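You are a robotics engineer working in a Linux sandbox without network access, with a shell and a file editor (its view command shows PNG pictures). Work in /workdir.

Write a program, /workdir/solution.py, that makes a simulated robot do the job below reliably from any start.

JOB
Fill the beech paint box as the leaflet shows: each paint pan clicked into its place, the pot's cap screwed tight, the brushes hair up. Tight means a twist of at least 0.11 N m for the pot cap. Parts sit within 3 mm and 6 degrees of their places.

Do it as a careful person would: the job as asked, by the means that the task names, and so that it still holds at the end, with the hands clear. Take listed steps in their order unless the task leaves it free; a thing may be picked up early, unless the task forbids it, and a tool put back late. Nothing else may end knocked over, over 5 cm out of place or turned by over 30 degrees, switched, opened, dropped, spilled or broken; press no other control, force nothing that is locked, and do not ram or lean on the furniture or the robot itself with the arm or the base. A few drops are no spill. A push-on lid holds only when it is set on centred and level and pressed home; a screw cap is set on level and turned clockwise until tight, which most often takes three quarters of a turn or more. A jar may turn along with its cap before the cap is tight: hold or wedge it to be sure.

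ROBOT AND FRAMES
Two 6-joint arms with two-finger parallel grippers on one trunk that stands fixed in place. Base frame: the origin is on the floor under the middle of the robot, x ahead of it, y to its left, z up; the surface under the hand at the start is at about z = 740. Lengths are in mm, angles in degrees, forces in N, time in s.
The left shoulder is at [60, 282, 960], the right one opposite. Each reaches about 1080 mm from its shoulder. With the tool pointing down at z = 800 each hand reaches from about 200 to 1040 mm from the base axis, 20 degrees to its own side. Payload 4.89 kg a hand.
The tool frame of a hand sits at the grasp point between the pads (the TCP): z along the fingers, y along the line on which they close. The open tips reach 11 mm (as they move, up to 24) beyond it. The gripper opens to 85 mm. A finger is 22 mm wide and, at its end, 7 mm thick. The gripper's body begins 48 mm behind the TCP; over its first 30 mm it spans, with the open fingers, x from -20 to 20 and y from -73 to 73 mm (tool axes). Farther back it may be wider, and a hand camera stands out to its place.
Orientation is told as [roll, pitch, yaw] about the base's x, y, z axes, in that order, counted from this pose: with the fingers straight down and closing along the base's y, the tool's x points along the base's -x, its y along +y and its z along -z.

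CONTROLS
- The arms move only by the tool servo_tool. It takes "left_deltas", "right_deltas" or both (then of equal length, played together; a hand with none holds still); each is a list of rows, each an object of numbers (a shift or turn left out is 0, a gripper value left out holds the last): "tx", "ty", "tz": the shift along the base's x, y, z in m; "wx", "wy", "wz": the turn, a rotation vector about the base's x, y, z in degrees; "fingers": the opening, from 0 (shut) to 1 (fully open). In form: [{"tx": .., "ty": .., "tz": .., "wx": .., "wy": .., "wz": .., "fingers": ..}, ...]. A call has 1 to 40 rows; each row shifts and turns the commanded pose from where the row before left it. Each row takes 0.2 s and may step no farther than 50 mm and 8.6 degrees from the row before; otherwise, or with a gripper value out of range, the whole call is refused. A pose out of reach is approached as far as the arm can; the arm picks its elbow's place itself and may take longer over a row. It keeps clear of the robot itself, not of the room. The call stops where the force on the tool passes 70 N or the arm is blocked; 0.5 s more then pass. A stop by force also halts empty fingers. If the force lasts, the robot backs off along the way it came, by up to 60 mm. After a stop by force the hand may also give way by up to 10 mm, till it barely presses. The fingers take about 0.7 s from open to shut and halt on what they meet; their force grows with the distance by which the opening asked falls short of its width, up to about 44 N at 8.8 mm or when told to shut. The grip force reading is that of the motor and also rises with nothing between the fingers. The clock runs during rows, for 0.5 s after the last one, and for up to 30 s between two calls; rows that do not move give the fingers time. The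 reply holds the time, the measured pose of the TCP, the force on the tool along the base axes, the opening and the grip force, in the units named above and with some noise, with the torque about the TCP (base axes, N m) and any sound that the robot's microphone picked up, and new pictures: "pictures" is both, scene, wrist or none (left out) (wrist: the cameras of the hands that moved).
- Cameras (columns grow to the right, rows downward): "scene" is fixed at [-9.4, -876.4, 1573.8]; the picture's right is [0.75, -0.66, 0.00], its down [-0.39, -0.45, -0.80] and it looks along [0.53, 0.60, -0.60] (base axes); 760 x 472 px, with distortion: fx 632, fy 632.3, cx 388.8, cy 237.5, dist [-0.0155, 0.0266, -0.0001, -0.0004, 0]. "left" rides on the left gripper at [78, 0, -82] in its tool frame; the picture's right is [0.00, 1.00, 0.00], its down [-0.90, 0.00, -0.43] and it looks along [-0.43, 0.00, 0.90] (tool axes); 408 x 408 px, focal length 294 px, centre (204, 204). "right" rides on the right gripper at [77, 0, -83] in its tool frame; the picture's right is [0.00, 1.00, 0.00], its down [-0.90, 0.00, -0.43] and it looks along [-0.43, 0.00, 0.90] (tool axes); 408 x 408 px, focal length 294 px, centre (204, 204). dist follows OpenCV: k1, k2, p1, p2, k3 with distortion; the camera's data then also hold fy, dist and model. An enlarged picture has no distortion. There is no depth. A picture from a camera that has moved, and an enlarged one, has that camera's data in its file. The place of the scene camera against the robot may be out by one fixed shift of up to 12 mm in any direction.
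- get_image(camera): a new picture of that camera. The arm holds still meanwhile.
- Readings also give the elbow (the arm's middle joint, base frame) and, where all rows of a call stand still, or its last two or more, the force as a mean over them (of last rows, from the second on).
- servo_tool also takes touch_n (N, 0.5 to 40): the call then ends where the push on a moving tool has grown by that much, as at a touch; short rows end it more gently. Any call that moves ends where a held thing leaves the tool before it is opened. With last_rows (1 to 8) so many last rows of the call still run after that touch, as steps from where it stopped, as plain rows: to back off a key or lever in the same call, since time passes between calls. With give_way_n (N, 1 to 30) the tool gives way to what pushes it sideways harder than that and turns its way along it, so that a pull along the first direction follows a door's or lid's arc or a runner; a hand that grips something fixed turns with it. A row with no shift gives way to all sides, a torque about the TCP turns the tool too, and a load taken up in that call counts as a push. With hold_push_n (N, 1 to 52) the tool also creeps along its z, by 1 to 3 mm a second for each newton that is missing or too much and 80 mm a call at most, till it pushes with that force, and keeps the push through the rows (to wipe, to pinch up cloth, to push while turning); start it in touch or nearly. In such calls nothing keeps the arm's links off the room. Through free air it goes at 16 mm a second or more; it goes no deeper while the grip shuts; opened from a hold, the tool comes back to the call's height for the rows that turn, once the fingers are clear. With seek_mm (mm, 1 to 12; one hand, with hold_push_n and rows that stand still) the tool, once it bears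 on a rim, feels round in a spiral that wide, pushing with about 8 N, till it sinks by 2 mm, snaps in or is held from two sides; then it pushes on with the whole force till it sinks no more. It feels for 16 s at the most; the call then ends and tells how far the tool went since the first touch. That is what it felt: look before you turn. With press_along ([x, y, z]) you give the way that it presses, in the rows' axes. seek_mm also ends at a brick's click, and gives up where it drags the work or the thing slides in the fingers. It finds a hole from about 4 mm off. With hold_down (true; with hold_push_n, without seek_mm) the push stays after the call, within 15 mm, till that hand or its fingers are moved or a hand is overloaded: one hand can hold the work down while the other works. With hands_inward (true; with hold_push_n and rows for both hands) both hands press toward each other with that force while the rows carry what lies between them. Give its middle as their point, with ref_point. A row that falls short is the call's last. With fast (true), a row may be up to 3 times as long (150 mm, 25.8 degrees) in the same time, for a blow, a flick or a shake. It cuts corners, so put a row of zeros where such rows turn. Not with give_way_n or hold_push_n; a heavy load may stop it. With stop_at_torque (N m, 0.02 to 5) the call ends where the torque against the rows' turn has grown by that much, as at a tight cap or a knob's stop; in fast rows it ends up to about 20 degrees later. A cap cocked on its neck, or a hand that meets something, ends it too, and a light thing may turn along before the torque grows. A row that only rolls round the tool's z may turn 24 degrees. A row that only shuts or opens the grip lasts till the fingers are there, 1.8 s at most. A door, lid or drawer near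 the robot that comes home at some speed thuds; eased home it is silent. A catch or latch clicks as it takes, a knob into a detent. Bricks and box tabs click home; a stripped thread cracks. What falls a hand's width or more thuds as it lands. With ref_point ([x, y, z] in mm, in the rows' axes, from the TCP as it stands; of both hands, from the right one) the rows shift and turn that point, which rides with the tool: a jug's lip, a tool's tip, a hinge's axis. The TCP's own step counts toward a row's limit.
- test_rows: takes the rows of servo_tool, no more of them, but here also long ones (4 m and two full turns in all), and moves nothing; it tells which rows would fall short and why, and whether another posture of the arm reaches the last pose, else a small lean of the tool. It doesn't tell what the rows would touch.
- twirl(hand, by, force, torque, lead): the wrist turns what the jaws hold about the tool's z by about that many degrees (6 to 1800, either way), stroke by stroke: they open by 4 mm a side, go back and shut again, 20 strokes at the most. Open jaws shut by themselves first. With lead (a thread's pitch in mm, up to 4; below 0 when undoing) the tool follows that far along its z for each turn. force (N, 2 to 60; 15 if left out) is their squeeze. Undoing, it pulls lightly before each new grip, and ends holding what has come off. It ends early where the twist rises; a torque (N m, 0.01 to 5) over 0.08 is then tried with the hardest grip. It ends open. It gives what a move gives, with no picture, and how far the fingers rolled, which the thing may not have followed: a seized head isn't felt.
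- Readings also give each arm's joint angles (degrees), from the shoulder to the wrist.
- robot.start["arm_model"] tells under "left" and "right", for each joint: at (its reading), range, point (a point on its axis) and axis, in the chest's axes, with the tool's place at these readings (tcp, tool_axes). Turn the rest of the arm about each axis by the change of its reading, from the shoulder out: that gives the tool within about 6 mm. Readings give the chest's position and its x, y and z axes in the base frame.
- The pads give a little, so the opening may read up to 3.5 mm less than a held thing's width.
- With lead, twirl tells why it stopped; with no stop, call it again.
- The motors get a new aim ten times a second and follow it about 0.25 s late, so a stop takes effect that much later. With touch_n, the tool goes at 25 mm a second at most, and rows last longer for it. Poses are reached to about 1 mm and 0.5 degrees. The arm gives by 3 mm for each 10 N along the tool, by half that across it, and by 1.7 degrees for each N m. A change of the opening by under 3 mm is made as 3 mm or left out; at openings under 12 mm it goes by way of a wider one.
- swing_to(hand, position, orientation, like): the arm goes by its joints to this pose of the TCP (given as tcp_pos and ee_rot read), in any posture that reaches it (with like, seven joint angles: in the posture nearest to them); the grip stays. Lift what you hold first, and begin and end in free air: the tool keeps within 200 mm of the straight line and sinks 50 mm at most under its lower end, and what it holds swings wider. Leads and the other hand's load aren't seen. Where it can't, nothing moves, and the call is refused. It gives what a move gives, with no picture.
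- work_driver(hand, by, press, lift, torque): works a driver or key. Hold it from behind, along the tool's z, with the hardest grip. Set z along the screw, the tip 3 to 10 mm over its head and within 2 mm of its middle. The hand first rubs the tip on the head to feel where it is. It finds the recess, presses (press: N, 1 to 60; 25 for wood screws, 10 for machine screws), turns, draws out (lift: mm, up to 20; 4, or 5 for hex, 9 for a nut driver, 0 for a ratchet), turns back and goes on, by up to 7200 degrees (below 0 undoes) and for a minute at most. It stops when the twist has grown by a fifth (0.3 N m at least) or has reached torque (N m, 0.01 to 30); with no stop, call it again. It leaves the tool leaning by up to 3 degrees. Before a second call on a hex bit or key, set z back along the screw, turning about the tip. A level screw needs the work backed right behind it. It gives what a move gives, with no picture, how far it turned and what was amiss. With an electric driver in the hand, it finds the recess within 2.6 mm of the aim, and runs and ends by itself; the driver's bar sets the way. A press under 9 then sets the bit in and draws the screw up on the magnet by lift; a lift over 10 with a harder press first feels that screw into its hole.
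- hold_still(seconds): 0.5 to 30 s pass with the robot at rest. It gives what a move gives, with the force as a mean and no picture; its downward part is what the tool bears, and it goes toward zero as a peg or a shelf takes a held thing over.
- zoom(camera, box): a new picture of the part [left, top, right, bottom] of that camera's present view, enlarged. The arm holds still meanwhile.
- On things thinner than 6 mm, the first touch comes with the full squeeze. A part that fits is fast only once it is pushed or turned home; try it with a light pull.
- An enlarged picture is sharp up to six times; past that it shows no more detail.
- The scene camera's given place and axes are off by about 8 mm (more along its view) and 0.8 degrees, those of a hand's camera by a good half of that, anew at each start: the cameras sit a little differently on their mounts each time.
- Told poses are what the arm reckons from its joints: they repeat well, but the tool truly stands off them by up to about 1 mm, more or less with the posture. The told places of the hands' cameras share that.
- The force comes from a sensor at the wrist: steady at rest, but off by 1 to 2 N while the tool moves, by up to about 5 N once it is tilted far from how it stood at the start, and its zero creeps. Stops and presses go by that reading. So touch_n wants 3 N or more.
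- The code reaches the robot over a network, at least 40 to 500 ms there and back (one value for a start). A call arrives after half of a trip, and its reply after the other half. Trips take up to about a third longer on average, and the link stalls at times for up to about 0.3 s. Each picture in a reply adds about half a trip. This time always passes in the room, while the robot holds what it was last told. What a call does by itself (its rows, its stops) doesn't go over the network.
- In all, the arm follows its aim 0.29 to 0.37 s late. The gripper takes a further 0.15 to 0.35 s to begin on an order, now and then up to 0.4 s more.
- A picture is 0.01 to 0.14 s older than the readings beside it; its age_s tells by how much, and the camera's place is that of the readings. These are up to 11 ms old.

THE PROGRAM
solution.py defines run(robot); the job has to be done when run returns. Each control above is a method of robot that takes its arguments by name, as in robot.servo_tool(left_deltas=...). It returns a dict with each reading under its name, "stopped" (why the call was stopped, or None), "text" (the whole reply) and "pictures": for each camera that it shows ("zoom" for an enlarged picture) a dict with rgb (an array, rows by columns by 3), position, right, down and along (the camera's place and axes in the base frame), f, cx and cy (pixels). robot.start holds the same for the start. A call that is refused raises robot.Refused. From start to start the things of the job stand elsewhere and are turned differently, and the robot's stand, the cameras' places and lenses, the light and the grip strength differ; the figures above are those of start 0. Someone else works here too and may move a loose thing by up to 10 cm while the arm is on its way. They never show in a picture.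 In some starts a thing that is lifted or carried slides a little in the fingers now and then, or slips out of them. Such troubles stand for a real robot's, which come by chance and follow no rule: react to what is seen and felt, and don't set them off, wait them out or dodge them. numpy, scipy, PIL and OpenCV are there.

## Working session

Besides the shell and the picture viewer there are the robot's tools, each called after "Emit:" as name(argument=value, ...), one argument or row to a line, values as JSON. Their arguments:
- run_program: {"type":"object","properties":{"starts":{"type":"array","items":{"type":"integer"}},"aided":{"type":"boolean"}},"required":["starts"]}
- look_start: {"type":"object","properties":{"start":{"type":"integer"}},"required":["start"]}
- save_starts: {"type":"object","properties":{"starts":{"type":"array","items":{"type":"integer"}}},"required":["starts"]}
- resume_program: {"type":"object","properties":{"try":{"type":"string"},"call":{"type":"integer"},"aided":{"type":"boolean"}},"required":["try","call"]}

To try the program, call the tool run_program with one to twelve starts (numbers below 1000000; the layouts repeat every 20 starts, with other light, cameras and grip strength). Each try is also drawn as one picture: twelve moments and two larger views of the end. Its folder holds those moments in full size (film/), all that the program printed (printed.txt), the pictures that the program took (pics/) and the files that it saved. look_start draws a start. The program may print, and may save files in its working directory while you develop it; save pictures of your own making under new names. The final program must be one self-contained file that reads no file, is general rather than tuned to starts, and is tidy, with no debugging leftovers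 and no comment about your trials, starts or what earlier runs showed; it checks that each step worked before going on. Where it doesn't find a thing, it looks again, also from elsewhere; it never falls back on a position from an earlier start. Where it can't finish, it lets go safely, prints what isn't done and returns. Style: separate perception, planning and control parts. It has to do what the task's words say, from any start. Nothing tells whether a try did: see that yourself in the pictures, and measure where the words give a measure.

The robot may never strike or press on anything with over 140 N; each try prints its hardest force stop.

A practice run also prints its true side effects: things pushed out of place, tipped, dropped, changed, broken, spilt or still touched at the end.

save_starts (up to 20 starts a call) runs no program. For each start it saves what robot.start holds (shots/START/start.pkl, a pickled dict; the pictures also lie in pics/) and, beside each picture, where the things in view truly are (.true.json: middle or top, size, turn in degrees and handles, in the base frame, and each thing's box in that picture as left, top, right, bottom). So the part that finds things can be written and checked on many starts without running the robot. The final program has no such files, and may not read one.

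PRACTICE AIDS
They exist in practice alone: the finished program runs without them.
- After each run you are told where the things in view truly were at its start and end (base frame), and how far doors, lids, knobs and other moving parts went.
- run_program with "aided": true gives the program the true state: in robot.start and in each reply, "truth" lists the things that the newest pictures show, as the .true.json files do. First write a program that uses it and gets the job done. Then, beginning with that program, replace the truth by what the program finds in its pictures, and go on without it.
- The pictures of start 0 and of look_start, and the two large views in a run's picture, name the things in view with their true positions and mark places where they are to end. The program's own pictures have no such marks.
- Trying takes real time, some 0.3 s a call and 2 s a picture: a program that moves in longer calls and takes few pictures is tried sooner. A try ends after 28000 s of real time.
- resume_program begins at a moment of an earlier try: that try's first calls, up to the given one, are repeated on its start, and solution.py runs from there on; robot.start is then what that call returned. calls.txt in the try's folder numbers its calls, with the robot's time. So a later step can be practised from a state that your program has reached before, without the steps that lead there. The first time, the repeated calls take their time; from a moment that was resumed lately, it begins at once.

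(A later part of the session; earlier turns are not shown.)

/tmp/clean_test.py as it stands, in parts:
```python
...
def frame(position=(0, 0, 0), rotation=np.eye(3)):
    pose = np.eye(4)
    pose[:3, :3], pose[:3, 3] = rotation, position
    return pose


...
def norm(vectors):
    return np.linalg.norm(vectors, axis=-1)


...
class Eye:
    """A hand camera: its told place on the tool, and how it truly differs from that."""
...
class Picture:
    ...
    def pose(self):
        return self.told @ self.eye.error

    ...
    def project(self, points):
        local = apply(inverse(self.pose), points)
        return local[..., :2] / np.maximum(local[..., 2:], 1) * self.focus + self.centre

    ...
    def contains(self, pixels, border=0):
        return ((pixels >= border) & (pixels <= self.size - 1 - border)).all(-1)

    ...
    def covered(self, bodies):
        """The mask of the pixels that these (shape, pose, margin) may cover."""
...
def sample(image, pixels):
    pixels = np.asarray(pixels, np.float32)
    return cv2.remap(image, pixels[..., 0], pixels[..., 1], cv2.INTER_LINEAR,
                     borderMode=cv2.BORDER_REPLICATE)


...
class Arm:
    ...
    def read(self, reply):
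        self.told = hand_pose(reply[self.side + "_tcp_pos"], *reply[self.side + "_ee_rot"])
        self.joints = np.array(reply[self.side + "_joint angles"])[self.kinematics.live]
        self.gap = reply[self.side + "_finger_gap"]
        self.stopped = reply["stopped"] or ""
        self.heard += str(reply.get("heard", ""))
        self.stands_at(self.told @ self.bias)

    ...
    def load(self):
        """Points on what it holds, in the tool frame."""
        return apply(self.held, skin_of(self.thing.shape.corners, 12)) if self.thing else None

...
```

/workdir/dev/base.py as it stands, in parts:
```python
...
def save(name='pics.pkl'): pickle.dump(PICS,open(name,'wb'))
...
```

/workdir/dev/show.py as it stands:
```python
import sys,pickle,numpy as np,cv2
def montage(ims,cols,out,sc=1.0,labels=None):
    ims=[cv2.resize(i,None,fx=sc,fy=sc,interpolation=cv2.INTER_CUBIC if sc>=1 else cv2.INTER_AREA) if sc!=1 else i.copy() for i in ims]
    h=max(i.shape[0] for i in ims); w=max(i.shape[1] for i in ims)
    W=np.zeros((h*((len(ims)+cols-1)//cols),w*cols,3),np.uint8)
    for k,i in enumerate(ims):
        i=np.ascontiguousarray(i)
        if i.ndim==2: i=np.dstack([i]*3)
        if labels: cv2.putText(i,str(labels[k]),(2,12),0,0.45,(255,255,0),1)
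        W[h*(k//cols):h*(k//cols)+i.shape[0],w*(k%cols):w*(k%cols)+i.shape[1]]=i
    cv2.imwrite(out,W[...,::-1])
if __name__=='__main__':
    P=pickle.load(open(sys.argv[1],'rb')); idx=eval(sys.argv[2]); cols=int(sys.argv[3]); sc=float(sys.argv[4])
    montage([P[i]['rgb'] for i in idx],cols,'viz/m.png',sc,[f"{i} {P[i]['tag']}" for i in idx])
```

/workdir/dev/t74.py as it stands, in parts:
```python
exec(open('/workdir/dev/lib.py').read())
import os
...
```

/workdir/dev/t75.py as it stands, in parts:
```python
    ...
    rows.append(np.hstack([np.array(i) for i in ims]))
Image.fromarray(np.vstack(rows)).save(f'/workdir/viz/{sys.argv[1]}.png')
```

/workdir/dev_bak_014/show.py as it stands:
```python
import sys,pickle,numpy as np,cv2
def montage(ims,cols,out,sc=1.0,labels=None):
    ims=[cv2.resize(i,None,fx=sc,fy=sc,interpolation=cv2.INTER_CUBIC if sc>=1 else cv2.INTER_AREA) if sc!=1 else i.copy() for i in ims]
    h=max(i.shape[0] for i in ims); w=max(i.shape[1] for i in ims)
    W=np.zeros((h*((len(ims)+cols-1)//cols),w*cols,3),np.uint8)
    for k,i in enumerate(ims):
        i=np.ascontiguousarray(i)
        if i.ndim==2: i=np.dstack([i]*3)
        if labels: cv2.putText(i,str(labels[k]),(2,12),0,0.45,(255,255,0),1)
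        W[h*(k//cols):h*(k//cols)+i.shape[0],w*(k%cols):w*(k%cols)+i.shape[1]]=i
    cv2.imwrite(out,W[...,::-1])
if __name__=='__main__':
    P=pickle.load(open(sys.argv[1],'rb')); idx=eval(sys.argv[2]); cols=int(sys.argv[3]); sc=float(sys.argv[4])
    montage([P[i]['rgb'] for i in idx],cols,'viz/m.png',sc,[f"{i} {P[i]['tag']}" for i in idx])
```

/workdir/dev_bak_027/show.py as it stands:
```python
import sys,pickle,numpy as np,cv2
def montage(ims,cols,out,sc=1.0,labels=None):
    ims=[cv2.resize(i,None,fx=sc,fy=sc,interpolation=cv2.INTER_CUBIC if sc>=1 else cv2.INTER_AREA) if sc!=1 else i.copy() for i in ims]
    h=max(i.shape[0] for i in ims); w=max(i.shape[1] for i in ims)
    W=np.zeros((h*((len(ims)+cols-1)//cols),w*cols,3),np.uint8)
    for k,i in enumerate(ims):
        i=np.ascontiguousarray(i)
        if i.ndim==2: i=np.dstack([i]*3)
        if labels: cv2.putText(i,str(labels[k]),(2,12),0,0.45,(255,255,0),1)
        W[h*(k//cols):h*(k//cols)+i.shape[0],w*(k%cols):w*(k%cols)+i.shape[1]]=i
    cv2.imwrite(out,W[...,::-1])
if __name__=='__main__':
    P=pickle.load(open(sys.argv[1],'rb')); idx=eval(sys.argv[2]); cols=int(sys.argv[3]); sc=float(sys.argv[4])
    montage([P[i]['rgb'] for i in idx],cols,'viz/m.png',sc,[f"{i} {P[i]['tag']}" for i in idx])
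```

```bash
cd /workdir; grep -v "judge" runs/028_start60/log.txt | sed -n '/DROP/,$p' | cut -c1-260 | head -130
```

```text
[171s p78] DROP yellow pan 1 [628.49  74.76 815.99]
[171s p78] TROUBLE yellow pan it was let fall for practice
[174s p81] view_box 0.92 [ 0.45 -0.26  0.01  0.11 -0.09  0.07]
[174s p81] find yellow pan [630.23  74.84 758.07] 105
[182s p84] locate yellow pan evidence 197 [632.43  82.44 758.7 ] up [-1.  0.  0.]
[204s p87] locate yellow pan evidence 190 [632.36  82.65 759.25] up [ 1.   -0.01  0.02]
[204s p87]    true [632.0, 83.0, 757.0] tilt 90 in box [84. 36. 17.] 
[204s p87]    true [632.0, 83.0, 757.0] tilt 90 in box [84. 36. 17.] 
[204s p87] plan yellow pan left False [ 22.    -7.15   5.   -76.87 -55.85  55.85] 10 [530.     0.   749.47]
[222s p88] lying yellow pan 0.73 [ 0.29  0.23  0.2  -0.14 -0.21 -0.1 ]
[227s p88] gripped [633.2, 90.2, 781.6] [0.2, 18.2, 78.6] F [0.1, -0.3, 0.5] M [0.04, 0.01, 0.0] gap 10.0 32.3 |  
[227s p89] grip 0.36 69 [-0.    0.52 -0.   -0.    0.    0.  ] [  0.31   3.64  23.31  76.95  55.68 -55.68]
[233s p89] set down [528.9, 8.9, 773.8] [-0.3, 18.1, 89.8] F [0.2, -0.4, 0.6] M [0.05, 0.01, -0.01] gap 10.0 33.3 | stopped in row 14 (left hand): the force on the tool changed by as muc 
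[236s p89] plan yellow pan left False [ 17.27   0.    27.93 166.3    0.   -68.88] 30 [530.     0.   744.97]
[241s p90] lying yellow pan 0.8 [ 0.04 -0.72 -0.89 -0.27  0.52 -0.31]
[246s p90] gripped [552.5, 1.5, 765.8] [0.0, 44.9, -0.4] F [0.1, -1.1, -1.5] M [0.13, 0.21, -0.15] gap 30.0 32.9 |  
[246s p91] grip 0.73 165 [-0.   -0.    0.04  0.    0.03 -0.  ] [   7.71   -1.36   31.86 -166.27    0.     68.95]
[254s p91] set down [515.0, -7.3, 768.8] [0.0, -44.9, 29.4] F [0.2, 0.2, 1.4] M [-0.11, 0.1, -0.04] gap 30.0 32.4 | stopped in row 15 (left hand): the force on the tool changed by as muc 
[257s p91] plan yellow pan left True [  0.    0.   28.4 180.   -0.    0. ] 30 [692.02 -94.44 766.07]
[260s p92] lying yellow pan 0.5 [-0.06 -0.03  0.32 -0.    0.11 -0.96]
[260s p92] TROUBLE yellow pan it is not where it was
[264s p95] view_box 0.97 [-0.37  0.08 -0.03  0.01 -0.16 -0.02]
[264s p95] find yellow pan [529.77   0.13 758.07] 105
[272s p98] locate yellow pan evidence 162 [529.21   0.28 745.67] up [-0.01 -0.01 -1.  ]
[293s p101] locate yellow pan evidence 158 [529.35   0.2  746.17] up [-0.01  0.   -1.  ]
[293s p101]    true [529.0, 1.0, 745.0] tilt 180 in box [ 23. 153.   5.] 
[293s p101]    true [529.0, 1.0, 745.0] tilt 180 in box [ 23. 153.   5.] 
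[293s p101] plan yellow pan left False [  18.94    0.    -16.77   68.88   -0.   -166.3 ] 30 [530.    -0.   749.47]
[304s p102] lying yellow pan 0.84 [-0.36  0.41 -0.49 -0.02  0.68  0.03]
[309s p102] gripped [545.6, 9.9, 767.0] [0.0, 45.2, 28.7] F [-0.2, -1.2, -1.0] M [0.11, 0.09, -0.12] gap 30.0 32.6 |  
[309s p103] grip 0.81 110 [-0.14  0.   -0.    0.    0.   -0.  ] [  0.59  -1.36  25.45 -69.2   -0.   166.17]
[317s p103] set down [511.5, -10.2, 768.8] [-0.1, -44.9, 30.0] F [0.1, 0.1, 1.2] M [-0.09, 0.12, -0.03] gap 30.0 32.3 | stopped in row 15 (left hand): the force on the tool changed by as muc 
[319s p103] plan yellow pan left False [ 17.27   0.    27.93 166.3    0.   -68.88] 30 [530.     0.   744.97]
[325s p104] lying yellow pan 0.78 [ 0.   -0.47  0.13 -0.32  1.32 -0.22]
[330s p104] gripped [551.6, 13.4, 765.9] [0.3, 44.7, 29.8] F [0.1, -0.8, -0.9] M [0.05, 0.08, -0.09] gap 30.0 32.7 |  
[330s p105] grip 0.72 166 [-0.   -0.   -0.16 -0.    0.01 -0.  ] [   8.64   -1.36   32.4  -166.11   -0.     69.33]
[338s p105] set down [515.6, -6.7, 769.7] [0.1, -45.4, 30.0] F [-0.2, 0.2, 1.5] M [-0.12, 0.12, -0.03] gap 30.0 32.5 | stopped in row 15 (left hand): the force on the tool changed by as muc 
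[340s p105] plan yellow pan left True [  0.    0.   28.4 180.   -0.    0. ] 30 [691.97 -94.82 766.07]
[344s p106] lying yellow pan 0.83 [-0.86 -0.09  0.45 -0.02  0.15 -0.43]
[349s p106] gripped [530.5, 1.8, 768.1] [0.3, 0.0, 29.3] F [0.1, 0.3, 0.4] M [-0.05, 0.01, -0.01] gap 30.0 32.8 |  
[349s p107] grip 0.84 188 [ 0.8  -0.    0.    0.   -0.01 -0.  ] [   0.45   -1.36   27.78 -180.     -0.     -0.35]
[353s p108] load 0.86 0.01 [-0.01 -0.   -0.   -0.   -0.02 -0.  ]
[353s p109] box 0.96 1270 [ 0.76 -0.1  -0.33 -0.01  0.05 -0.02]
[355s p110] load 0.84 0.01 [ 0.01 -0.    0.   -0.   -0.01 -0.  ]
[355s p111] box 0.93 1016 [-0.01  0.19  0.07  0.1  -0.13  0.03]
[355s p111] miss [ 0.29 -0.4   7.19  0.07 -0.13  0.04]
[357s p112] load 0.85 0.0 [ 0.   -0.    0.   -0.   -0.02 -0.  ]
[357s p113] box 0.93 1012 [-0.03  0.04 -0.02 -0.01  0.02 -0.02]
[357s p113] miss [ 0.44  0.71  7.59  0.06 -0.11  0.04]
[359s p114] load 0.83 0.01 [ 0.01 -0.    0.   -0.   -0.01 -0.  ]
[359s p115] box 0.93 1017 [-0.08 -0.04  0.09  0.03  0.04 -0.02]
[359s p115] miss [-0.68 -0.67  6.92  0.08 -0.08  0.06]
[361s p115] touch at 1.8 [-0.27 -0.63] [690.3, -92.5, 790.4] [0.1, 0.2, 100.9] F [-0.3, 0.3, 2.1] M [-0.03, 0.03, 0.02] gap 30.0 32.2 | stopped in row 4 (left hand): the force on the tool changed by as much 
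[363s p115] press 0.5 [690.8, -92.6, 789.1] [0.1, 0.1, 100.9] F [0.2, -0.5, 1.7] M [0.1, 0.05, 0.01] gap 30.0 32.7 | stopped in row 9 (left hand): the force on the tool changed by as much snap
[365s p116] seated 0.95 182 [-0.6  -0.24  0.12 -0.01  0.65 -0.02] [0.6  0.12 0.65]
[365s p116] checkpoint 246 blue pan
[365s p116] plan blue pan left True [  0.    0.   28.4   0.  180.    0. ] 30 [670.34  17.75 765.9 ]
[370s p117] lying blue pan 0.84 [ 0.92  0.28  0.34 -0.   -0.12  0.07]
[375s p117] gripped [778.7, 305.8, 768.5] [-0.1, -0.1, 70.9] F [-0.1, 0.2, 0.2] M [-0.03, -0.01, 0.0] gap 30.0 33.1 |  
[375s p118] grip 0.82 188 [-0.25  0.    0.    0.   -0.01 -0.  ] [  0.59  -1.36  28.17  -0.   179.99  -0.  ]
[382s p118] DROP blue pan 9 [630.31  75.   819.37]
[382s p118] TROUBLE blue pan it was let fall for practice
[385s p121] view_box 0.91 [-0.19  0.04 -0.07 -0.11 -0.13 -0.05]
[385s p121] find blue pan [630.16  77.68 758.07] 105
[393s p124] locate blue pan evidence 133 [630.85  79.96 754.52] up [ 0. -0. -1.]
[414s p127] locate blue pan evidence 171 [630.69  79.96 754.12] up [ 0.   -0.01 -1.  ]
[414s p127]    true [630.0, 80.0, 753.0] tilt 180 in box [81. 38. 13.] 
[414s p127]    true [630.0, 80.0, 753.0] tilt 180 in box [81. 38. 13.] 
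[414s p127] plan blue pan left False [ -0.    0.  -38.9   0.    0.  -90. ] 0 [633.56  82.22 752.97]
[423s p128] lying blue pan 0.82 [-0.32 -0.04 -0.54  0.87  0.18 -0.06]
[423s p129] box 0.98 961 [-0.61 -0.04  0.21 -0.26  0.03 -0.03]
[423s p129] off centre [-1.4  -3.34 -1.69  0.26  0.03 -0.46]
[428s p129] drag from [631.2, 78.7, 781.8] [0.1, 0.3, 11.2] F [-5.6, 4.9, 17.6] M [0.21, 0.23, -0.07] gap 0.0 23.7 | stopped in row 13 (left hand): the force on the tool changed by as muc 
[428s p129] drag to [633.9, 81.5, 781.8] [0.1, 0.2, 11.2] F [-0.1, -0.2, 3.0] M [-0.02, 0.0, -0.04] gap 0.0 22.8 |  
[429s p129] missed [633.5, 81.6, 782.0] [0.1, 0.3, 11.2] F [0.0, 0.3, -0.5] M [-0.06, 0.0, 0.0] gap 0.0 23.5 | stopped in row 2 (left hand): the force on the tool passed its limit a 
[429s p129] [ 18.9  38.8  94.  132.5  89.9  30.1] []
[430s p129] TROUBLE blue pan the arm did not get where it was sent
[434s p132] view_box 0.96 [-0.2   0.15 -0.12  0.23 -0.05  0.01]
[434s p132] find blue pan [630.64  79.65 758.07] 105
[440s p135] locate blue pan evidence 121 [631.92  77.99 754.16] up [-0.01 -0.01 -1.  ]
[460s p138] locate blue pan evidence 151 [631.93  78.33 754.33] up [ 0.  0. -1.]
[460s p138] plan blue pan left False [ -0.   -0.  -38.9   0.    0.   90. ] 0 [633.63  81.41 752.97]
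[472s p139] lying blue pan 0.82 [-0.12 -0.64 -0.02 -0.56 -0.    0.05]
[472s p140] box 0.98 1081 [ 0.35  1.19  0.11 -0.06 -0.07  0.02]
[472s p140] off centre [-3.16 -1.58 -1.22  0.06 -0.07 -2.13]
[477s p140] drag from [631.0, 79.2, 781.9] [-0.1, -0.3, -166.8] F [-0.2, -0.1, 1.3] M [0.03, 0.0, -0.02] gap 0.0 23.4 | stopped in row 14 (left hand): the force on the tool changed by as muc 
[478s p140] drag to [630.9, 82.7, 781.6] [-0.1, -0.3, -169.1] F [-0.1, -0.2, 0.5] M [0.02, 0.0, 0.0] gap 0.0 26.6 |  
[479s p140] plan blue pan left False [  0.05   0.05 -38.9   -0.01  -0.1   90.  ] 0 [632.36  81.49 753.14]
[480s p141] lying blue pan 0.75 [-2.94  0.05 -0.82 -0.88 -0.59 -1.7 ]
[480s p142] box 0.98 1023 [ 0.1   0.   -0.18 -0.04  0.03  0.  ]
[480s p142] off centre [-3.1   0.15 -1.06  0.1  -0.04 -1.7 ]
[484s p142] drag from [632.8, 80.4, 782.0] [-0.1, -0.1, -167.8] F [0.1, 0.1, 0.1] M [-0.03, 0.02, 0.0] gap 0.0 26.5 | stopped in row 14 (left hand): the force on the tool changed by as muc 
[485s p142] drag to [632.0, 83.1, 781.8] [0.0, -0.1, -169.3] F [-0.6, -0.7, 3.3] M [0.01, 0.0, -0.03] gap 0.0 23.2 |  
[486s p142] plan blue pan left False [  0.03   0.07 -38.9    0.04  -0.11  90.  ] 0 [632.33  81.6  752.9 ]
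[487s p143] lying blue pan 0.85 [-3.76 -0.51 -0.55 -0.19 -0.34 -0.81]
[487s p143] plan blue pan left False [  0.   -0.  -38.9  -0.   -0.   90. ] 0 [632.33  81.6  752.9 ]
[489s p144] lying blue pan 0.85 [ 0.22 -0.07 -0.16 -0.17 -0.15 -0.1 ]
[489s p145] box 0.98 1047 [ 0.17 -0.22 -0.03 -0.01  0.04 -0.01]
[489s p145] off centre [-3.77 -0.78 -0.79  0.1   0.   -0.92]
[493s p145] drag from [632.0, 79.9, 781.9] [0.0, -0.3, -168.4] F [0.2, -0.3, 0.4] M [0.03, 0.03, -0.02] gap 0.0 24.8 | stopped in row 13 (left hand): the force on the tool passed its limit  
[494s p145] drag to [632.0, 83.1, 781.7] [0.0, -0.3, -169.4] F [0.0, -0.5, 1.6] M [0.0, -0.02, 0.0] gap 0.0 26.7 |  
[495s p145] plan blue pan left False [  0.     0.08 -38.9    0.08  -0.08  90.  ] 0 [632.52  81.82 752.81]
[496s p146] lying blue pan 0.78 [-3.3   0.36 -0.64 -0.06 -0.49 -0.82]
[496s p146] plan blue pan left False [  0.   -0.  -38.9  -0.   -0.   90. ] 0 [632.52  81.82 752.81]
[497s p147] lying blue pan 0.78 [ 0.03  0.26 -0.57 -0.78 -0.18  0.1 ]
[497s p148] box 0.98 1050 [-0.05  0.16 -0.09  0.01 -0.05  0.01]
[497s p148] off centre [-3.25  0.89 -1.22  0.1  -0.05 -0.71]
[502s p148] drag from [633.6, 79.9, 781.7] [0.0, -0.3, -168.4] F [0.1, -0.2, 1.5] M [0.05, 0.05, -0.02] gap 0.0 26.4 | stopped in row 14 (left hand): the force on the tool changed by as muc 
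[503s p148] drag to [631.4, 82.9, 781.9] [0.0, -0.3, -168.9] F [-0.1, -0.7, 3.6] M [0.04, 0.01, -0.01] gap 0.0 22.7 |  
[504s p148] plan blue pan left False [  0.     0.   -21.13   0.     0.    90.  ] 19 [530.     0.   744.97]
[520s p149] lying blue pan 0.76 [-2.97  0.36 -0.74  0.02 -0.39 -0.36]
[520s p149] plan blue pan left False [  0.    -0.   -29.8   -0.    -0.    71.15] 0 [598.27  78.83 753.54]
[544s p150] lying blue pan 0.85 [-0.25  0.06  0.06  0.23  0.78  0.16]
[548s p150] drag from [632.0, 80.0, 781.7] [-0.4, -0.3, -150.5] F [-0.2, 0.0, 0.0] M [-0.01, -0.02, 0.0] gap 0.0 26.3 | stopped in row 11 (left hand): the force on the tool changed by as muc 
[550s p150] drag to [596.7, 79.9, 783.7] [-0.3, -0.2, -150.5] F [2.0, -0.4, 2.7] M [0.01, -0.03, -0.03] gap 0.0 26.9 |  
[551s p150] find blue pan [598.27  78.83 758.07] 105
[559s p153] locate blue pan evidence 62 [623.19  76.6  754.4 ] up [-0.05  0.01 -1.  ]
[579s p156] locate blue pan evidence 97 [623.02  76.75 754.01] up [-0.01  0.01 -1.  ]
[579s p156]    true [623.0, 77.0, 753.0] tilt 180 in box [80. 45. 13.] 
[579s p156]    true [623.0, 77.0, 753.0] tilt 180 in box [80. 45. 13.] 
[579s p156] plan blue pan left False [  0.   -0.  -38.9  -0.    0.   90. ] 0 [632.36  81.72 752.8 ]
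[587s p157] lying blue pan 0.74 [ 0.17  1.05 -0.47 -1.82 -0.37 -0.05]
[587s p158] box 0.98 1067 [ 2.14  6.15  0.31 -0.    0.01  2.22]
[587s p158] off centre [-3.71  0.3  -1.4   0.1  -0.04 -0.3 ]
[592s p158] drag from [623.4, 79.2, 782.0] [-0.3, 0.0, -166.7] F [0.0, 0.0, 0.3] M [-0.02, 0.02, -0.01] gap 0.0 24.7 | stopped in row 13 (left hand): the force on the tool changed by as muc 
[593s p158] drag to [622.6, 82.1, 781.7] [-0.2, 0.0, -167.2] F [0.1, -0.7, 2.3] M [0.01, 0.09, -0.02] gap 0.0 23.6 |  
[594s p158] plan blue pan left False [  0.03   0.08 -38.9    0.05  -0.11  90.  ] 0 [623.05  80.7  753.08]
[595s p159] lying blue pan 0.83 [-2.75 -1.13 -0.19  0.1  -0.49 -0.36]
[595s p159] plan blue pan left False [  0.    0.  -38.9  -0.   -0.   90. ] 0 [623.05  80.7  753.08]
[596s p160] lying blue pan 0.81 [-0.11  0.05 -0.12 -0.28 -0.04  0.14]
```

```bash
cd /workdir; grep -v "judge" runs/028_start61/log.txt | sed -n '/DROP/,$p' | cut -c1-240 | grep -E "DROP|true|drag|off centre|TROUBLE|met|missed|gripped|plan|locate" | head -130
```

```text
[165s p79] DROP yellow pan 56 [ 733.97 -120.49  815.35]
[165s p79] TROUBLE yellow pan it was let fall for practice
[182s p85] locate yellow pan evidence 180 [ 708.19 -142.68  757.26] up [-0.8   0.01  0.59]
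[204s p88] locate yellow pan evidence 242 [ 708.15 -142.84  757.55] up [-0.79 -0.    0.62]
[204s p88]    true [708.0, -142.0, 758.0] tilt 53 in box [81. 24. 18.] 
[204s p88]    true [708.0, -142.0, 758.0] tilt 53 in box [81. 24. 18.] 
[204s p88] plan yellow pan right False [-18.94   0.    26.77   0.   135.     0.  ] 30 [530.   -30.   744.96]
[220s p89] gripped [714.4, -141.4, 787.3] [0.4, 7.5, 1.5] F [-0.3, -0.3, 1.7] M [0.05, -0.12, 0.01] gap 29.9 37.9 |  
[230s p90] plan yellow pan right True [  0.    0.   28.4   0.  180.    0. ] 30 [690.56  39.88 766.06]
[239s p91] gripped [530.2, -30.0, 769.0] [0.5, -0.2, -31.1] F [-1.1, 0.1, 1.5] M [-0.01, -0.18, 0.01] gap 29.9 37.4 |  
[255s p100] plan yellow pan right False [  0.    0.   39.7   0.  180.    0. ] 0 [691.79  40.99 767.55]
[266s p102] plan blue pan right True [  0.    0.   28.4 180.   -0.    0. ] 30 [693.36 -73.14 765.72]
[274s p103] gripped [660.5, -247.6, 768.4] [0.3, 0.0, -89.9] F [-0.8, -0.6, 1.8] M [0.1, -0.14, 0.01] gap 29.9 38.1 |  
[286s p104] DROP blue pan 57 [ 693.49 -140.32  806.37]
[286s p104] TROUBLE blue pan it was let fall for practice
[301s p110] locate blue pan evidence 129 [ 742.38 -148.44  764.65] up [-0.01  0.   -1.  ]
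[322s p113] locate blue pan evidence 132 [ 742.39 -148.42  764.54] up [-0.01 -0.01 -1.  ]
[322s p113]    true [742.0, -147.0, 765.0] tilt 180 in box [87. 58. 25.] 
[322s p113]    true [742.0, -147.0, 765.0] tilt 180 in box [87. 58. 25.] 
[322s p113] plan blue pan right False [  0.    0.  -15.9   0.    0.  180. ] 30 [530.     0.   744.96]
[349s p114] gripped [742.1, -149.0, 785.7] [0.2, 0.3, 5.9] F [-0.7, -0.1, 1.5] M [0.0, -0.15, 0.02] gap 29.9 38.1 |  
[359s p115] plan blue pan right False [  18.94    0.    -16.77   68.88   -0.   -166.3 ] 30 [530.     0.   749.46]
[369s p116] gripped [545.8, 9.2, 767.0] [0.3, 44.7, 29.8] F [1.3, 0.7, 3.0] M [0.11, -0.14, -0.02] gap 29.9 37.9 |  
[379s p117] plan blue pan right False [ 17.27   0.    27.93 166.3    0.   -68.88] 30 [530.     0.   744.96]
[390s p118] gripped [550.9, -11.0, 766.9] [-0.2, 45.0, -30.7] F [0.2, 0.8, 2.9] M [-0.19, -0.24, 0.1] gap 29.9 38.3 |  
[400s p119] plan blue pan right True [  0.    0.   28.4 180.   -0.    0. ] 30 [693.44 -73.23 766.06]
[409s p120] gripped [530.5, 1.0, 768.3] [0.1, 0.0, -29.2] F [-0.2, 0.2, 1.2] M [-0.02, -0.04, 0.0] gap 29.9 37.5 |  
[421s p125] plan blue pan right False [  0.    0.   39.7 180.   -0.    0. ] 0 [693.76 -72.65 767.34]
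[432s p127] plan beige pan right True [  0.    0.   28.4 180.   -0.    0. ] 30 [637.09  -5.74 765.5 ]
[441s p128] gripped [711.0, 124.5, 768.3] [-0.4, -0.6, -28.6] F [-0.8, 0.0, 1.8] M [0.01, -0.13, 0.0] gap 29.9 37.6 |  
[450s p129] DROP beige pan 81 [ 724.39 -163.68  798.12]
[450s p129] TROUBLE beige pan it was let fall for practice
[463s p135] locate beige pan evidence 135 [ 717.87 -143.15  757.45] up [ 1.    0.   -0.02]
[483s p138] locate beige pan evidence 115 [ 717.34 -143.23  756.47] up [ 1.    0.02 -0.02]
[483s p138]    true [718.0, -142.0, 757.0] tilt 90 in box [82. 34. 17.] 
[483s p138]    true [718.0, -142.0, 757.0] tilt 90 in box [82. 34. 17.] 
[483s p138] plan beige pan right False [ 23.2    3.68   5.   -64.79 -75.86  75.86] 10 [530.     0.   749.46]
[509s p139] gripped [715.0, -142.7, 779.7] [0.1, -9.0, 8.5] F [-0.4, -0.2, 0.6] M [0.04, -0.06, 0.02] gap 9.9 38.1 |  
[519s p140] plan beige pan right False [ 17.27   0.    27.93 166.3    0.   -68.88] 30 [530.     0.   744.96]
[530s p141] gripped [541.1, -20.7, 766.1] [0.2, 44.9, -60.1] F [-0.1, 0.8, 2.6] M [-0.27, -0.16, 0.04] gap 29.9 37.1 |  
[540s p142] plan beige pan right True [  0.    0.   28.4 180.   -0.    0. ] 30 [636.73  -6.28 766.06]
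[549s p143] gripped [530.1, 0.4, 769.5] [0.0, -0.1, -0.2] F [-0.7, 0.2, 0.8] M [-0.03, -0.11, 0.0] gap 29.9 37.6 |  
[562s p149] plan brown pan right True [  0.    0.   28.4 180.   -0.    0. ] 30 [637.6  -28.82 765.5 ]
[571s p150] gripped [723.3, -243.0, 769.2] [0.6, -0.2, -73.0] F [0.1, -0.3, 0.4] M [0.04, 0.03, 0.0] gap 29.9 37.7 |  
[582s p151] DROP brown pan 65 [ 696.69 -137.85  805.22]
[582s p151] TROUBLE brown pan it was let fall for practice
[597s p157] locate brown pan evidence 129 [ 719.33 -143.6   752.52] up [-0.03 -0.   -1.  ]
[616s p160] locate brown pan evidence 146 [ 718.88 -143.59  752.45] up [ 0.01  0.   -1.  ]
[616s p160]    true [719.0, -142.0, 753.0] tilt 180 in box [82. 35. 13.] 
[616s p160]    true [719.0, -142.0, 753.0] tilt 180 in box [82. 35. 13.] 
[616s p160] plan brown pan right False [ -0.   -0.  -38.9  -0.    0.  -90. ] 0 [ 718.78 -143.03  752.96]
[625s p162] off centre [ -0.57   0.07  -0.21  -0.05  -0.01 -21.41]
[629s p162] drag from [719.6, -143.6, 781.6] [0.1, 0.1, 22.6] F [-0.2, -0.5, 1.2] M [0.08, -0.03, 0.0] gap 0.0 30.4 | stopped in row 13 (right hand): the force on the tool changed by as mu 
[631s p162] drag to [719.2, -143.3, 781.8] [-0.1, -0.1, 1.4] F [0.4, -0.1, 2.8] M [0.04, 0.01, 0.02] gap 0.0 30.9 |  
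[632s p162] plan brown pan right False [  0.    -0.04 -38.9   -0.04  -0.05 -90.  ] 0 [ 718.84 -143.08  752.62]
[633s p163] plan brown pan right False [ -0.   -0.  -38.9  -0.    0.  -90. ] 0 [ 718.84 -143.08  752.62]
[634s p165] off centre [  3.15   1.78  -0.34  -0.1    0.06 -12.21]
[639s p165] drag from [720.6, -140.0, 781.6] [0.2, 0.1, 13.4] F [-17.2, -4.4, 41.9] M [0.1, -0.14, 0.01] gap 0.0 30.2 | stopped in row 13 (right hand): the force on the tool changed by as mu 
[640s p165] drag to [719.2, -143.3, 781.8] [-0.1, 0.2, 1.3] F [-0.1, -0.2, 4.3] M [0.1, -0.04, 0.03] gap 0.0 29.4 |  
[641s p165] plan brown pan right False [ -0.05  -0.07 -38.9   -0.13  -0.02 -90.  ] 0 [ 718.89 -142.91  752.87]
[642s p167] off centre [  1.67  -1.26  -0.62  -0.07  -0.02 -10.22]
[647s p167] drag from [718.4, -141.3, 781.7] [0.0, -0.2, 11.2] F [0.6, -0.8, 3.1] M [0.05, 0.05, 0.0] gap 0.0 29.4 | stopped in row 13 (right hand): the force on the tool changed by as mu 
[648s p167] drag to [719.3, -143.3, 782.0] [0.0, -0.2, 1.0] F [0.1, -0.8, 0.3] M [0.1, 0.02, 0.02] gap 0.0 30.7 |  
[649s p167] plan brown pan right False [  0.01  -0.06 -38.9   -0.05  -0.07 -90.  ] 0 [ 718.92 -143.    752.87]
[650s p169] off centre [ 1.68 -1.81 -0.36 -0.11  0.04 -9.24]
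[655s p169] drag from [717.6, -141.5, 782.0] [-0.1, -0.2, 10.6] F [-0.3, -0.9, 0.8] M [0.09, 0.03, 0.01] gap 0.0 28.7 | stopped in row 13 (right hand): the force on the tool changed by as mu 
[656s p169] drag to [718.6, -143.1, 781.9] [-0.1, 0.0, 1.6] F [0.6, 0.3, 1.3] M [-0.04, 0.08, 0.0] gap 0.0 30.7 |  
[657s p169] plan brown pan right False [  0.     0.   -21.13  -0.    -0.   -90.  ] 19 [530.    -0.   744.96]
[672s p170] plan brown pan right False [  0.    -0.   -29.8    0.    -0.   -86.23] 0 [ 695.4  -163.84  753.18]
[699s p171] drag from [720.9, -138.7, 781.5] [-0.1, 0.0, 0.2] F [0.1, -0.2, 0.9] M [0.03, 0.01, 0.0] gap 0.0 30.3 | stopped in row 12 (right hand): the force on the tool changed by as mu 
[702s p171] drag to [696.6, -163.7, 780.3] [0.3, 0.1, 0.1] F [0.5, 1.8, 1.6] M [0.03, 0.03, -0.03] gap 0.0 28.1 |  
[712s p174] locate brown pan evidence 48 [ 705.75 -149.17  752.99] up [-0.02 -0.04 -1.  ]
[734s p177] locate brown pan evidence 76 [ 705.46 -149.28  752.78] up [ 0.  0. -1.]
[734s p177]    true [705.0, -148.0, 753.0] tilt 180 in box [88. 21. 13.] 
[734s p177]    true [705.0, -148.0, 753.0] tilt 180 in box [88. 21. 13.] 
[734s p177] plan brown pan right False [ -0.   -0.  -38.9  -0.    0.  -90. ] 0 [ 718.84 -143.11  752.75]
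[744s p179] off centre [ 3.03  1.15 -0.82 -0.07  0.1  -2.25]
[749s p179] drag from [706.0, -149.2, 781.8] [0.1, -0.1, -0.6] F [0.0, 0.1, 3.1] M [0.08, 0.07, -0.01] gap 0.0 30.7 | stopped in row 13 (right hand): the force on the tool changed by as mu 
[750s p179] drag to [704.7, -152.6, 782.4] [0.1, -0.1, -2.8] F [1.5, -0.4, 2.6] M [0.05, 0.19, 0.01] gap 0.0 30.9 |  
[751s p179] plan brown pan right False [ -0.08  -0.05 -38.9   -0.14   0.03 -90.  ] 0 [ 704.08 -152.31  752.41]
[752s p181] off centre [ 2.76 -0.59 -0.14 -0.09  0.01 -1.69]
[757s p181] drag from [703.2, -149.0, 781.7] [0.1, -0.1, -1.2] F [1.0, -0.6, 1.4] M [0.09, 0.15, 0.0] gap 0.0 30.1 | stopped in row 13 (right hand): the force on the tool changed by as mu 
[758s p181] drag to [703.9, -151.7, 781.8] [0.2, -0.1, -2.7] F [0.8, 1.2, 2.5] M [-0.04, 0.17, 0.01] gap 0.0 28.0 |  
[759s p181] plan brown pan right False [ -0.01  -0.07 -38.9   -0.07  -0.06 -90.  ] 0 [ 704.08 -152.24  752.68]
[760s p182] plan brown pan right False [ -0.    0.  -38.9   0.    0.  -90. ] 0 [ 704.08 -152.24  752.68]
[761s p184] off centre [ 5.09  0.66 -0.91 -0.09  0.07 -1.96]
[765s p184] drag from [705.0, -147.3, 781.7] [0.2, -0.1, -1.0] F [-0.2, -0.4, 2.4] M [0.06, -0.01, 0.0] gap 0.0 28.1 | stopped in row 13 (right hand): the force on the tool changed by as mu 
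[766s p184] drag to [704.1, -152.0, 781.7] [0.2, -0.1, -2.6] F [1.1, -0.4, 2.3] M [0.12, 0.1, -0.01] gap 0.0 30.6 |  
[768s p184] plan brown pan right False [ -0.06  -0.07 -38.9   -0.13  -0.02 -90.  ] 0 [ 703.96 -152.25  752.97]
[768s p185] plan brown pan right False [  0.    0.  -38.9   0.    0.  -90. ] 0 [ 703.96 -152.25  752.97]
[770s p187] off centre [ 4.38 -2.39 -1.57 -0.01  0.11 -1.9 ]
[774s p187] drag from [702.2, -148.4, 781.7] [0.0, 0.4, -0.9] F [0.6, 0.1, 1.7] M [0.01, 0.08, 0.0] gap 0.0 30.8 | stopped in row 14 (right hand): the force on the tool changed by as mu 
[775s p187] drag to [704.0, -152.6, 781.9] [0.0, 0.4, -2.5] F [-0.2, 0.7, 0.6] M [-0.1, -0.01, -0.01] gap 0.0 30.1 |  
[776s p187] plan brown pan right False [  0.     0.   -21.13  -0.    -0.   -90.  ] 19 [530.    -0.   744.96]
[793s p188] plan brown pan right False [  0.     0.   -29.8    0.     0.   -91.44] 0 [ 737.42 -157.61  753.54]
[821s p189] drag from [703.0, -147.8, 781.8] [0.2, -0.2, 0.1] F [0.8, -0.2, 1.4] M [0.03, 0.09, 0.0] gap 0.0 30.6 | stopped in row 12 (right hand): the force on the tool changed by as mu 
[824s p189] drag to [737.0, -157.6, 781.7] [0.2, 0.1, 0.1] F [-1.0, -0.3, 3.4] M [0.04, 0.07, -0.01] gap 0.0 30.7 |  
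[837s p192] locate brown pan evidence 0 [630.37 -33.8  764.59] up [-0.13 -0.06  0.99]
[861s p196] locate brown pan evidence 0 [ 690.05 -335.2   745.45] up [ 0.22 -0.01  0.98]
[878s p200] locate brown pan evidence 0 [630.6  -32.54 765.7 ] up [-0.  0.  1.]
[894s p204] locate brown pan evidence 0 [630.6  -32.54 765.7 ] up [-0.  0.  1.]
[911s p208] locate brown pan evidence 7 [ 706.86 -335.45  754.08] up [1.   0.01 0.01]
[938s p214] locate brown pan evidence 0 [630.6  -32.54 765.7 ] up [-0.  0.  1.]
[952s p215] missed [655.1, 639.3, 938.6] [1.2, 0.1, 36.1] F [-4.0, -28.9, 14.3] M [0.92, 0.39, 0.61] gap 81.6 0.1 |  
[957s p215] missed [697.9, 645.4, 949.4] [1.1, 31.9, 66.9] F [2.0, -5.7, 1.5] M [0.03, 0.2, 0.09] gap 84.7 0.1 | stopped in row 11 (left hand): the force on the tool passed its limit  
[965s p215] missed [728.8, 640.5, 929.4] [17.5, -1.2, 99.5] F [-11.0, -49.4, 19.6] M [1.19, -1.37, -3.42] gap 83.0 0.0 |  
[1000s p226] locate brown pan evidence 0 [630.6  -32.54 765.7 ] up [-0.  0.  1.]
[1021s p232] locate brown pan evidence 0 [ 696.55 -348.54  739.96] up [-0.15 -0.04  0.99]
[1036s p236] locate brown pan evidence 0 [ 695.72 -348.59  744.88] up [ 0.08 -0.01  1.  ]
[1050s p239] locate brown pan evidence 35 [641.57 -22.18 764.51] up [-0.13  0.02  0.99]
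[1072s p242] locate brown pan evidence 0 [647.71 -42.27 760.08] up [-0.01  1.   -0.03]
[1084s p245] locate brown pan evidence 88 [641.16 -21.42 768.58] up [ 0.01 -0.02  1.  ]
[1105s p248] locate brown pan evidence 27 [641.29 -22.45 764.52] up [-0.35 -0.01  0.94]
[1105s p248] TROUBLE brown pan it is nowhere to be seen
[1121s p254] locate brown pan evidence 0 [644.07 -41.86 760.49] up [ 0.15 -0.01 -0.99]
[1133s p257] locate brown pan evidence 0 [698.65 -70.   760.08] up [ 1.    0.01 -0.  ]
[1156s p261] locate brown pan evidence 0 [ 688.71 -334.31  745.63] up [0.05 0.07 1.  ]
[1178s p267] locate brown pan evidence 0 [ 695.77 -342.47  762.34] up [0.05 0.01 1.  ]
[1208s p273] missed [922.2, 765.8, 930.5] [15.3, 2.5, -104.5] F [3.1, -2.1, 0.3] M [0.05, 0.23, 0.12] gap 79.9 1.0 | stopped in row 7 (left hand): the force on the tool passed its limit a 
[1210s p273] locate brown pan evidence 0 [938.29 789.93 745.86] up [-0.01  0.01  1.  ]
[1256s p287] locate brown pan evidence 9 [ 706.44 -331.48  749.2 ] up [0.99 0.   0.12]
[1272s p291] locate brown pan evidence 0 [ 689.89 -334.6   746.17] up [-0.06 -0.    1.  ]
[1287s p294] locate brown pan evidence 4 [644.06 -89.49 761.62] up [-0.66 -0.11 -0.74]
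[1307s p297] locate brown pan evidence 135 [ 731.17 -149.01  752.42] up [-0.01  0.01 -1.  ]
[1328s p300] locate brown pan evidence 117 [ 730.71 -149.03  752.43] up [ 0.  0. -1.]
[1328s p300] plan brown pan right False [ -0.   -0.  -38.9  -0.   -0.  -90. ] 0 [ 729.57 -152.94  752.96]
[1338s p302] off centre [ 3.57  1.64 -0.26 -0.11  0.03 -0.96]
[1343s p302] drag from [730.0, -148.5, 781.4] [-0.2, 0.0, 4.7] F [-3.8, -0.3, 9.3] M [-0.02, 0.05, 0.0] gap 0.0 26.3 | stopped in row 13 (right hand): the force on the tool changed by as mu 
[1344s p302] drag to [728.8, -152.3, 781.6] [-0.1, -0.1, 3.7] F [-1.3, -0.1, 11.4] M [0.08, -0.04, 0.04] gap 0.0 22.0 |  
[1345s p302] plan brown pan right False [ -0.02  -0.08 -38.9   -0.11  -0.06 -90.  ] 0 [ 729.23 -152.62  752.62]
```

View /workdir/runs/028_start61/film.png

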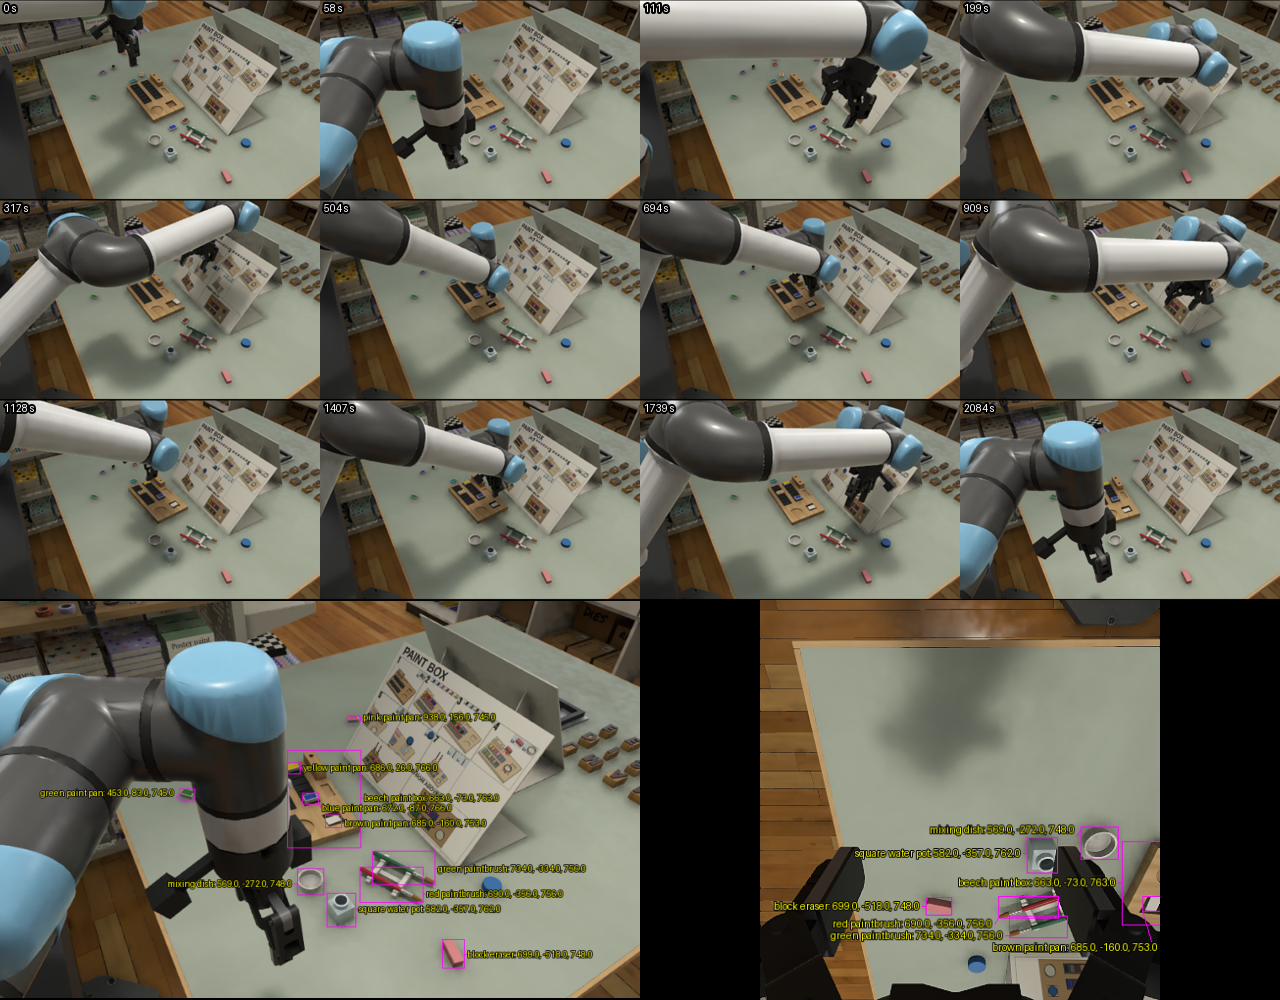

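```bash
cd /workdir; grep -v "judge" runs/028_start61/log.txt | grep -E "find brown|missed" | cut -c1-250; ls shots/1/pics; grep -c "passed its limit" runs/028_start6*/log.txt; grep -h "passed its limit" runs/028_start60/log.txt | cut -c1-200; echo; grep -l "drag from" runs/*/log.txt | tr '\n' ' '
```

```text
[586s p154] find brown pan [ 715.16 -149.91  758.06] 105
[703s p171] find brown pan [ 695.4  -163.84  758.06] 105
[825s p189] find brown pan [ 737.42 -157.61  758.06] 105
[854s p193] find brown pan [ 705.   -337.18  749.6 ] 20
[870s p197] find brown pan [ 635.76 -200.34  749.6 ] 20
[887s p201] find brown pan [ 637.07 -200.76  749.6 ] 20
[903s p205] find brown pan [ 704.96 -337.13  749.6 ] 20
[929s p211] find brown pan [773.39 -31.31 750.53] 20
[948s p215] find brown pan [665.88 655.01 750.53] 20
[952s p215] missed [655.1, 639.3, 938.6] [1.2, 0.1, 36.1] F [-4.0, -28.9, 14.3] M [0.92, 0.39, 0.61] gap 81.6 0.1 |  
[957s p215] missed [697.9, 645.4, 949.4] [1.1, 31.9, 66.9] F [2.0, -5.7, 1.5] M [0.03, 0.2, 0.09] gap 84.7 0.1 | stopped in row 11 (left hand): the force on the tool passed its limit  
[965s p215] missed [728.8, 640.5, 929.4] [17.5, -1.2, 99.5] F [-11.0, -49.4, 19.6] M [1.19, -1.37, -3.42] gap 83.0 0.0 |  
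[992s p223] find brown pan [ 631.08 -200.59  749.6 ] 20
[1013s p229] find brown pan [ 706.66 -335.51  749.6 ] 20
[1028s p233] find brown pan [ 704.03 -337.29  749.6 ] 20
[1036s p236] find brown pan [676.4   -7.73 759.64] 105
[1072s p242] find brown pan [ 670.57 -127.59  759.87] 105
[1112s p251] find brown pan [643.14 -42.34 766.06] 20
[1121s p254] find brown pan [641.16 -21.42 758.06] 105
[1148s p258] find brown pan [ 705.41 -337.25  749.6 ] 20
[1170s p264] find brown pan [ 705.19 -336.89  749.6 ] 20
[1197s p271] find brown pan [957.74 766.29 750.53] 20
[1208s p273] missed [922.2, 765.8, 930.5] [15.3, 2.5, -104.5] F [3.1, -2.1, 0.3] M [0.05, 0.23, 0.12] gap 79.9 1.0 | stopped in row 7 (left hand): the force on the tool passed its limit a 
[1248s p284] find brown pan [ 706.93 -335.25  749.6 ] 20
[1263s p288] find brown pan [ 703.95 -337.67  749.6 ] 20
[1272s p291] find brown pan [685.84 -12.48 760.06] 105
[1287s p294] find brown pan [ 693.63 -132.23  760.06] 105
[1415s p313] find brown pan [ 701.79 -168.36  758.06] 105
[1463s p324] find brown pan [ 712.82 -156.95  758.06] 105
[1570s p344] find brown pan [ 712.87 -157.77  758.06] 105
[1748s p416] find brown pan [ 711.85 -158.23  758.06] 105
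[1864s p434] find brown pan [ 678.75 -165.46  758.06] 105
[1901s p441] find brown pan [ 704.63 -337.05  749.6 ] 20
[1924s p447] find brown pan [ 705.04 -336.88  749.6 ] 20
[1983s p465] find brown pan [ 706.72 -335.24  749.6 ] 20
[1998s p469] find brown pan [ 704.01 -336.9   749.6 ] 20
[2006s p472] find brown pan [678.79 -13.81 759.83] 105
[2040s p478] find brown pan [ 675.49 -133.76  759.92] 105
000_left.json
000_left.png
000_left.true.json
000_right.json
000_right.png
000_right.true.json
000_scene.json
000_scene.png
000_scene.true.json
runs/028_start60/log.txt:6
runs/028_start61/log.txt:4
[429s p129] missed [633.5, 81.6, 782.0] [0.1, 0.3, 11.2] F [0.0, 0.3, -0.5] M [-0.06, 0.0, 0.0] gap 0.0 23.5 | stopped in row 2 (left hand): the force on the tool passed its limit a 
[493s p145] drag from [632.0, 79.9, 781.9] [0.0, -0.3, -168.4] F [0.2, -0.3, 0.4] M [0.03, 0.03, -0.02] gap 0.0 24.8 | stopped in row 13 (left hand): the force on the tool passed its limit  
[762s p187] drag from [607.8, 81.8, 782.1] [-0.2, -0.1, -165.9] F [-0.2, 0.2, -0.7] M [0.0, -0.03, 0.0] gap 0.0 26.5 | stopped in row 13 (left hand): the force on the tool passed its limit  
[780s p193] drag to [608.4, 82.7, 781.9] [-0.2, -0.6, -164.5] F [-0.1, -0.3, 0.1] M [0.05, 0.01, -0.01] gap 0.0 25.7 | stopped in row 2 (left hand): the force on the tool passed its limit a 
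[1231s p295] missed [855.9, 744.2, 943.4] [21.0, 0.1, 1.3] F [-2.5, -2.9, 3.8] M [0.12, -0.18, -0.02] gap 85.2 0.1 | stopped in row 6 (left hand): the force on the tool passed its limit a 
[1237s p295] missed [783.9, 729.2, 968.1] [7.9, -10.6, -72.2] F [-1.7, -4.0, 4.7] M [-0.1, 0.18, 0.17] gap 84.8 3.0 | stopped in row 12 (left hand): the force on the tool passed its limit  

runs/021_start4/log.txt runs/021_start5/log.txt runs/021_start6/log.txt runs/022_start11/log.txt runs/028_start60/log.txt runs/028_start61/log.txt 
```

```bash
cd /workdir; cat > dev/t81.py <<'EOF'
exec(open('dev/lib.py').read())
from PIL import Image
def pics(run,n):
    fs=sorted(glob.glob(f'/workdir/runs/{run}/pics/*_zoom.png'),key=lambda x:int(x.split('/')[-1].split('_')[0]))[:n]
    for f in fs:
        d=json.load(open(f[:-4]+'.json')); d['rgb']=np.array(Image.open(f).convert('RGB')); yield Picture(d,Eye(frame((78,0,-82),np.array([[0,1,0],[-.9,0,-.43],[-.43,0,.9]]).T)),85)
tiles=[]
for s in eval(sys.argv[2]):
    run=f'{26 if s<110 else 27:03d}_start{s}'
    xs,ys=np.arange(1300,100,-3.),np.arange(1000,-1000,-3.)
    grid=np.stack(np.broadcast_arrays(xs[:,None],ys,740.),-1); im=np.zeros((len(xs),len(ys),3),np.uint8); best=np.full(im.shape[:2],1e9)
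    for p in pics(run,8):
        px=p.project(grid); ok=p.contains(px)&(sample(np.float32(~p.covered([p.hand])),px)>.99); d=norm(grid-p.pose[:3,3]); ok&=d<best
        im[ok]=sample(p.rgb,px)[ok]; best[ok]=d[ok]
    for y in (-700,-600,0,600,700): im[::4,int((1000-y)/3)]=(255,0,0) if y%600==0 else (255,255,0)
    for x in (300,1000): im[int((1300-x)/3),::4]=(0,0,255)
    cv2.putText(im,str(s),(5,390),0,.7,(255,255,0),2); tiles.append(im)
while len(tiles)%3: tiles.append(0*im)
Image.fromarray(np.vstack([np.hstack(tiles[i:i+3]) for i in range(0,len(tiles),3)])).save(f'viz/{sys.argv[1]}.png')
EOF
cat runs/026_start100/pics/005_zoom.json | head -c 600; echo; python3 dev/t81.py tab_a "range(100,109)" & python3 dev/t81.py tab_b "range(109,120)"; wait
```

```text
cat: runs/026_start100/pics/005_zoom.json: No such file or directory
```

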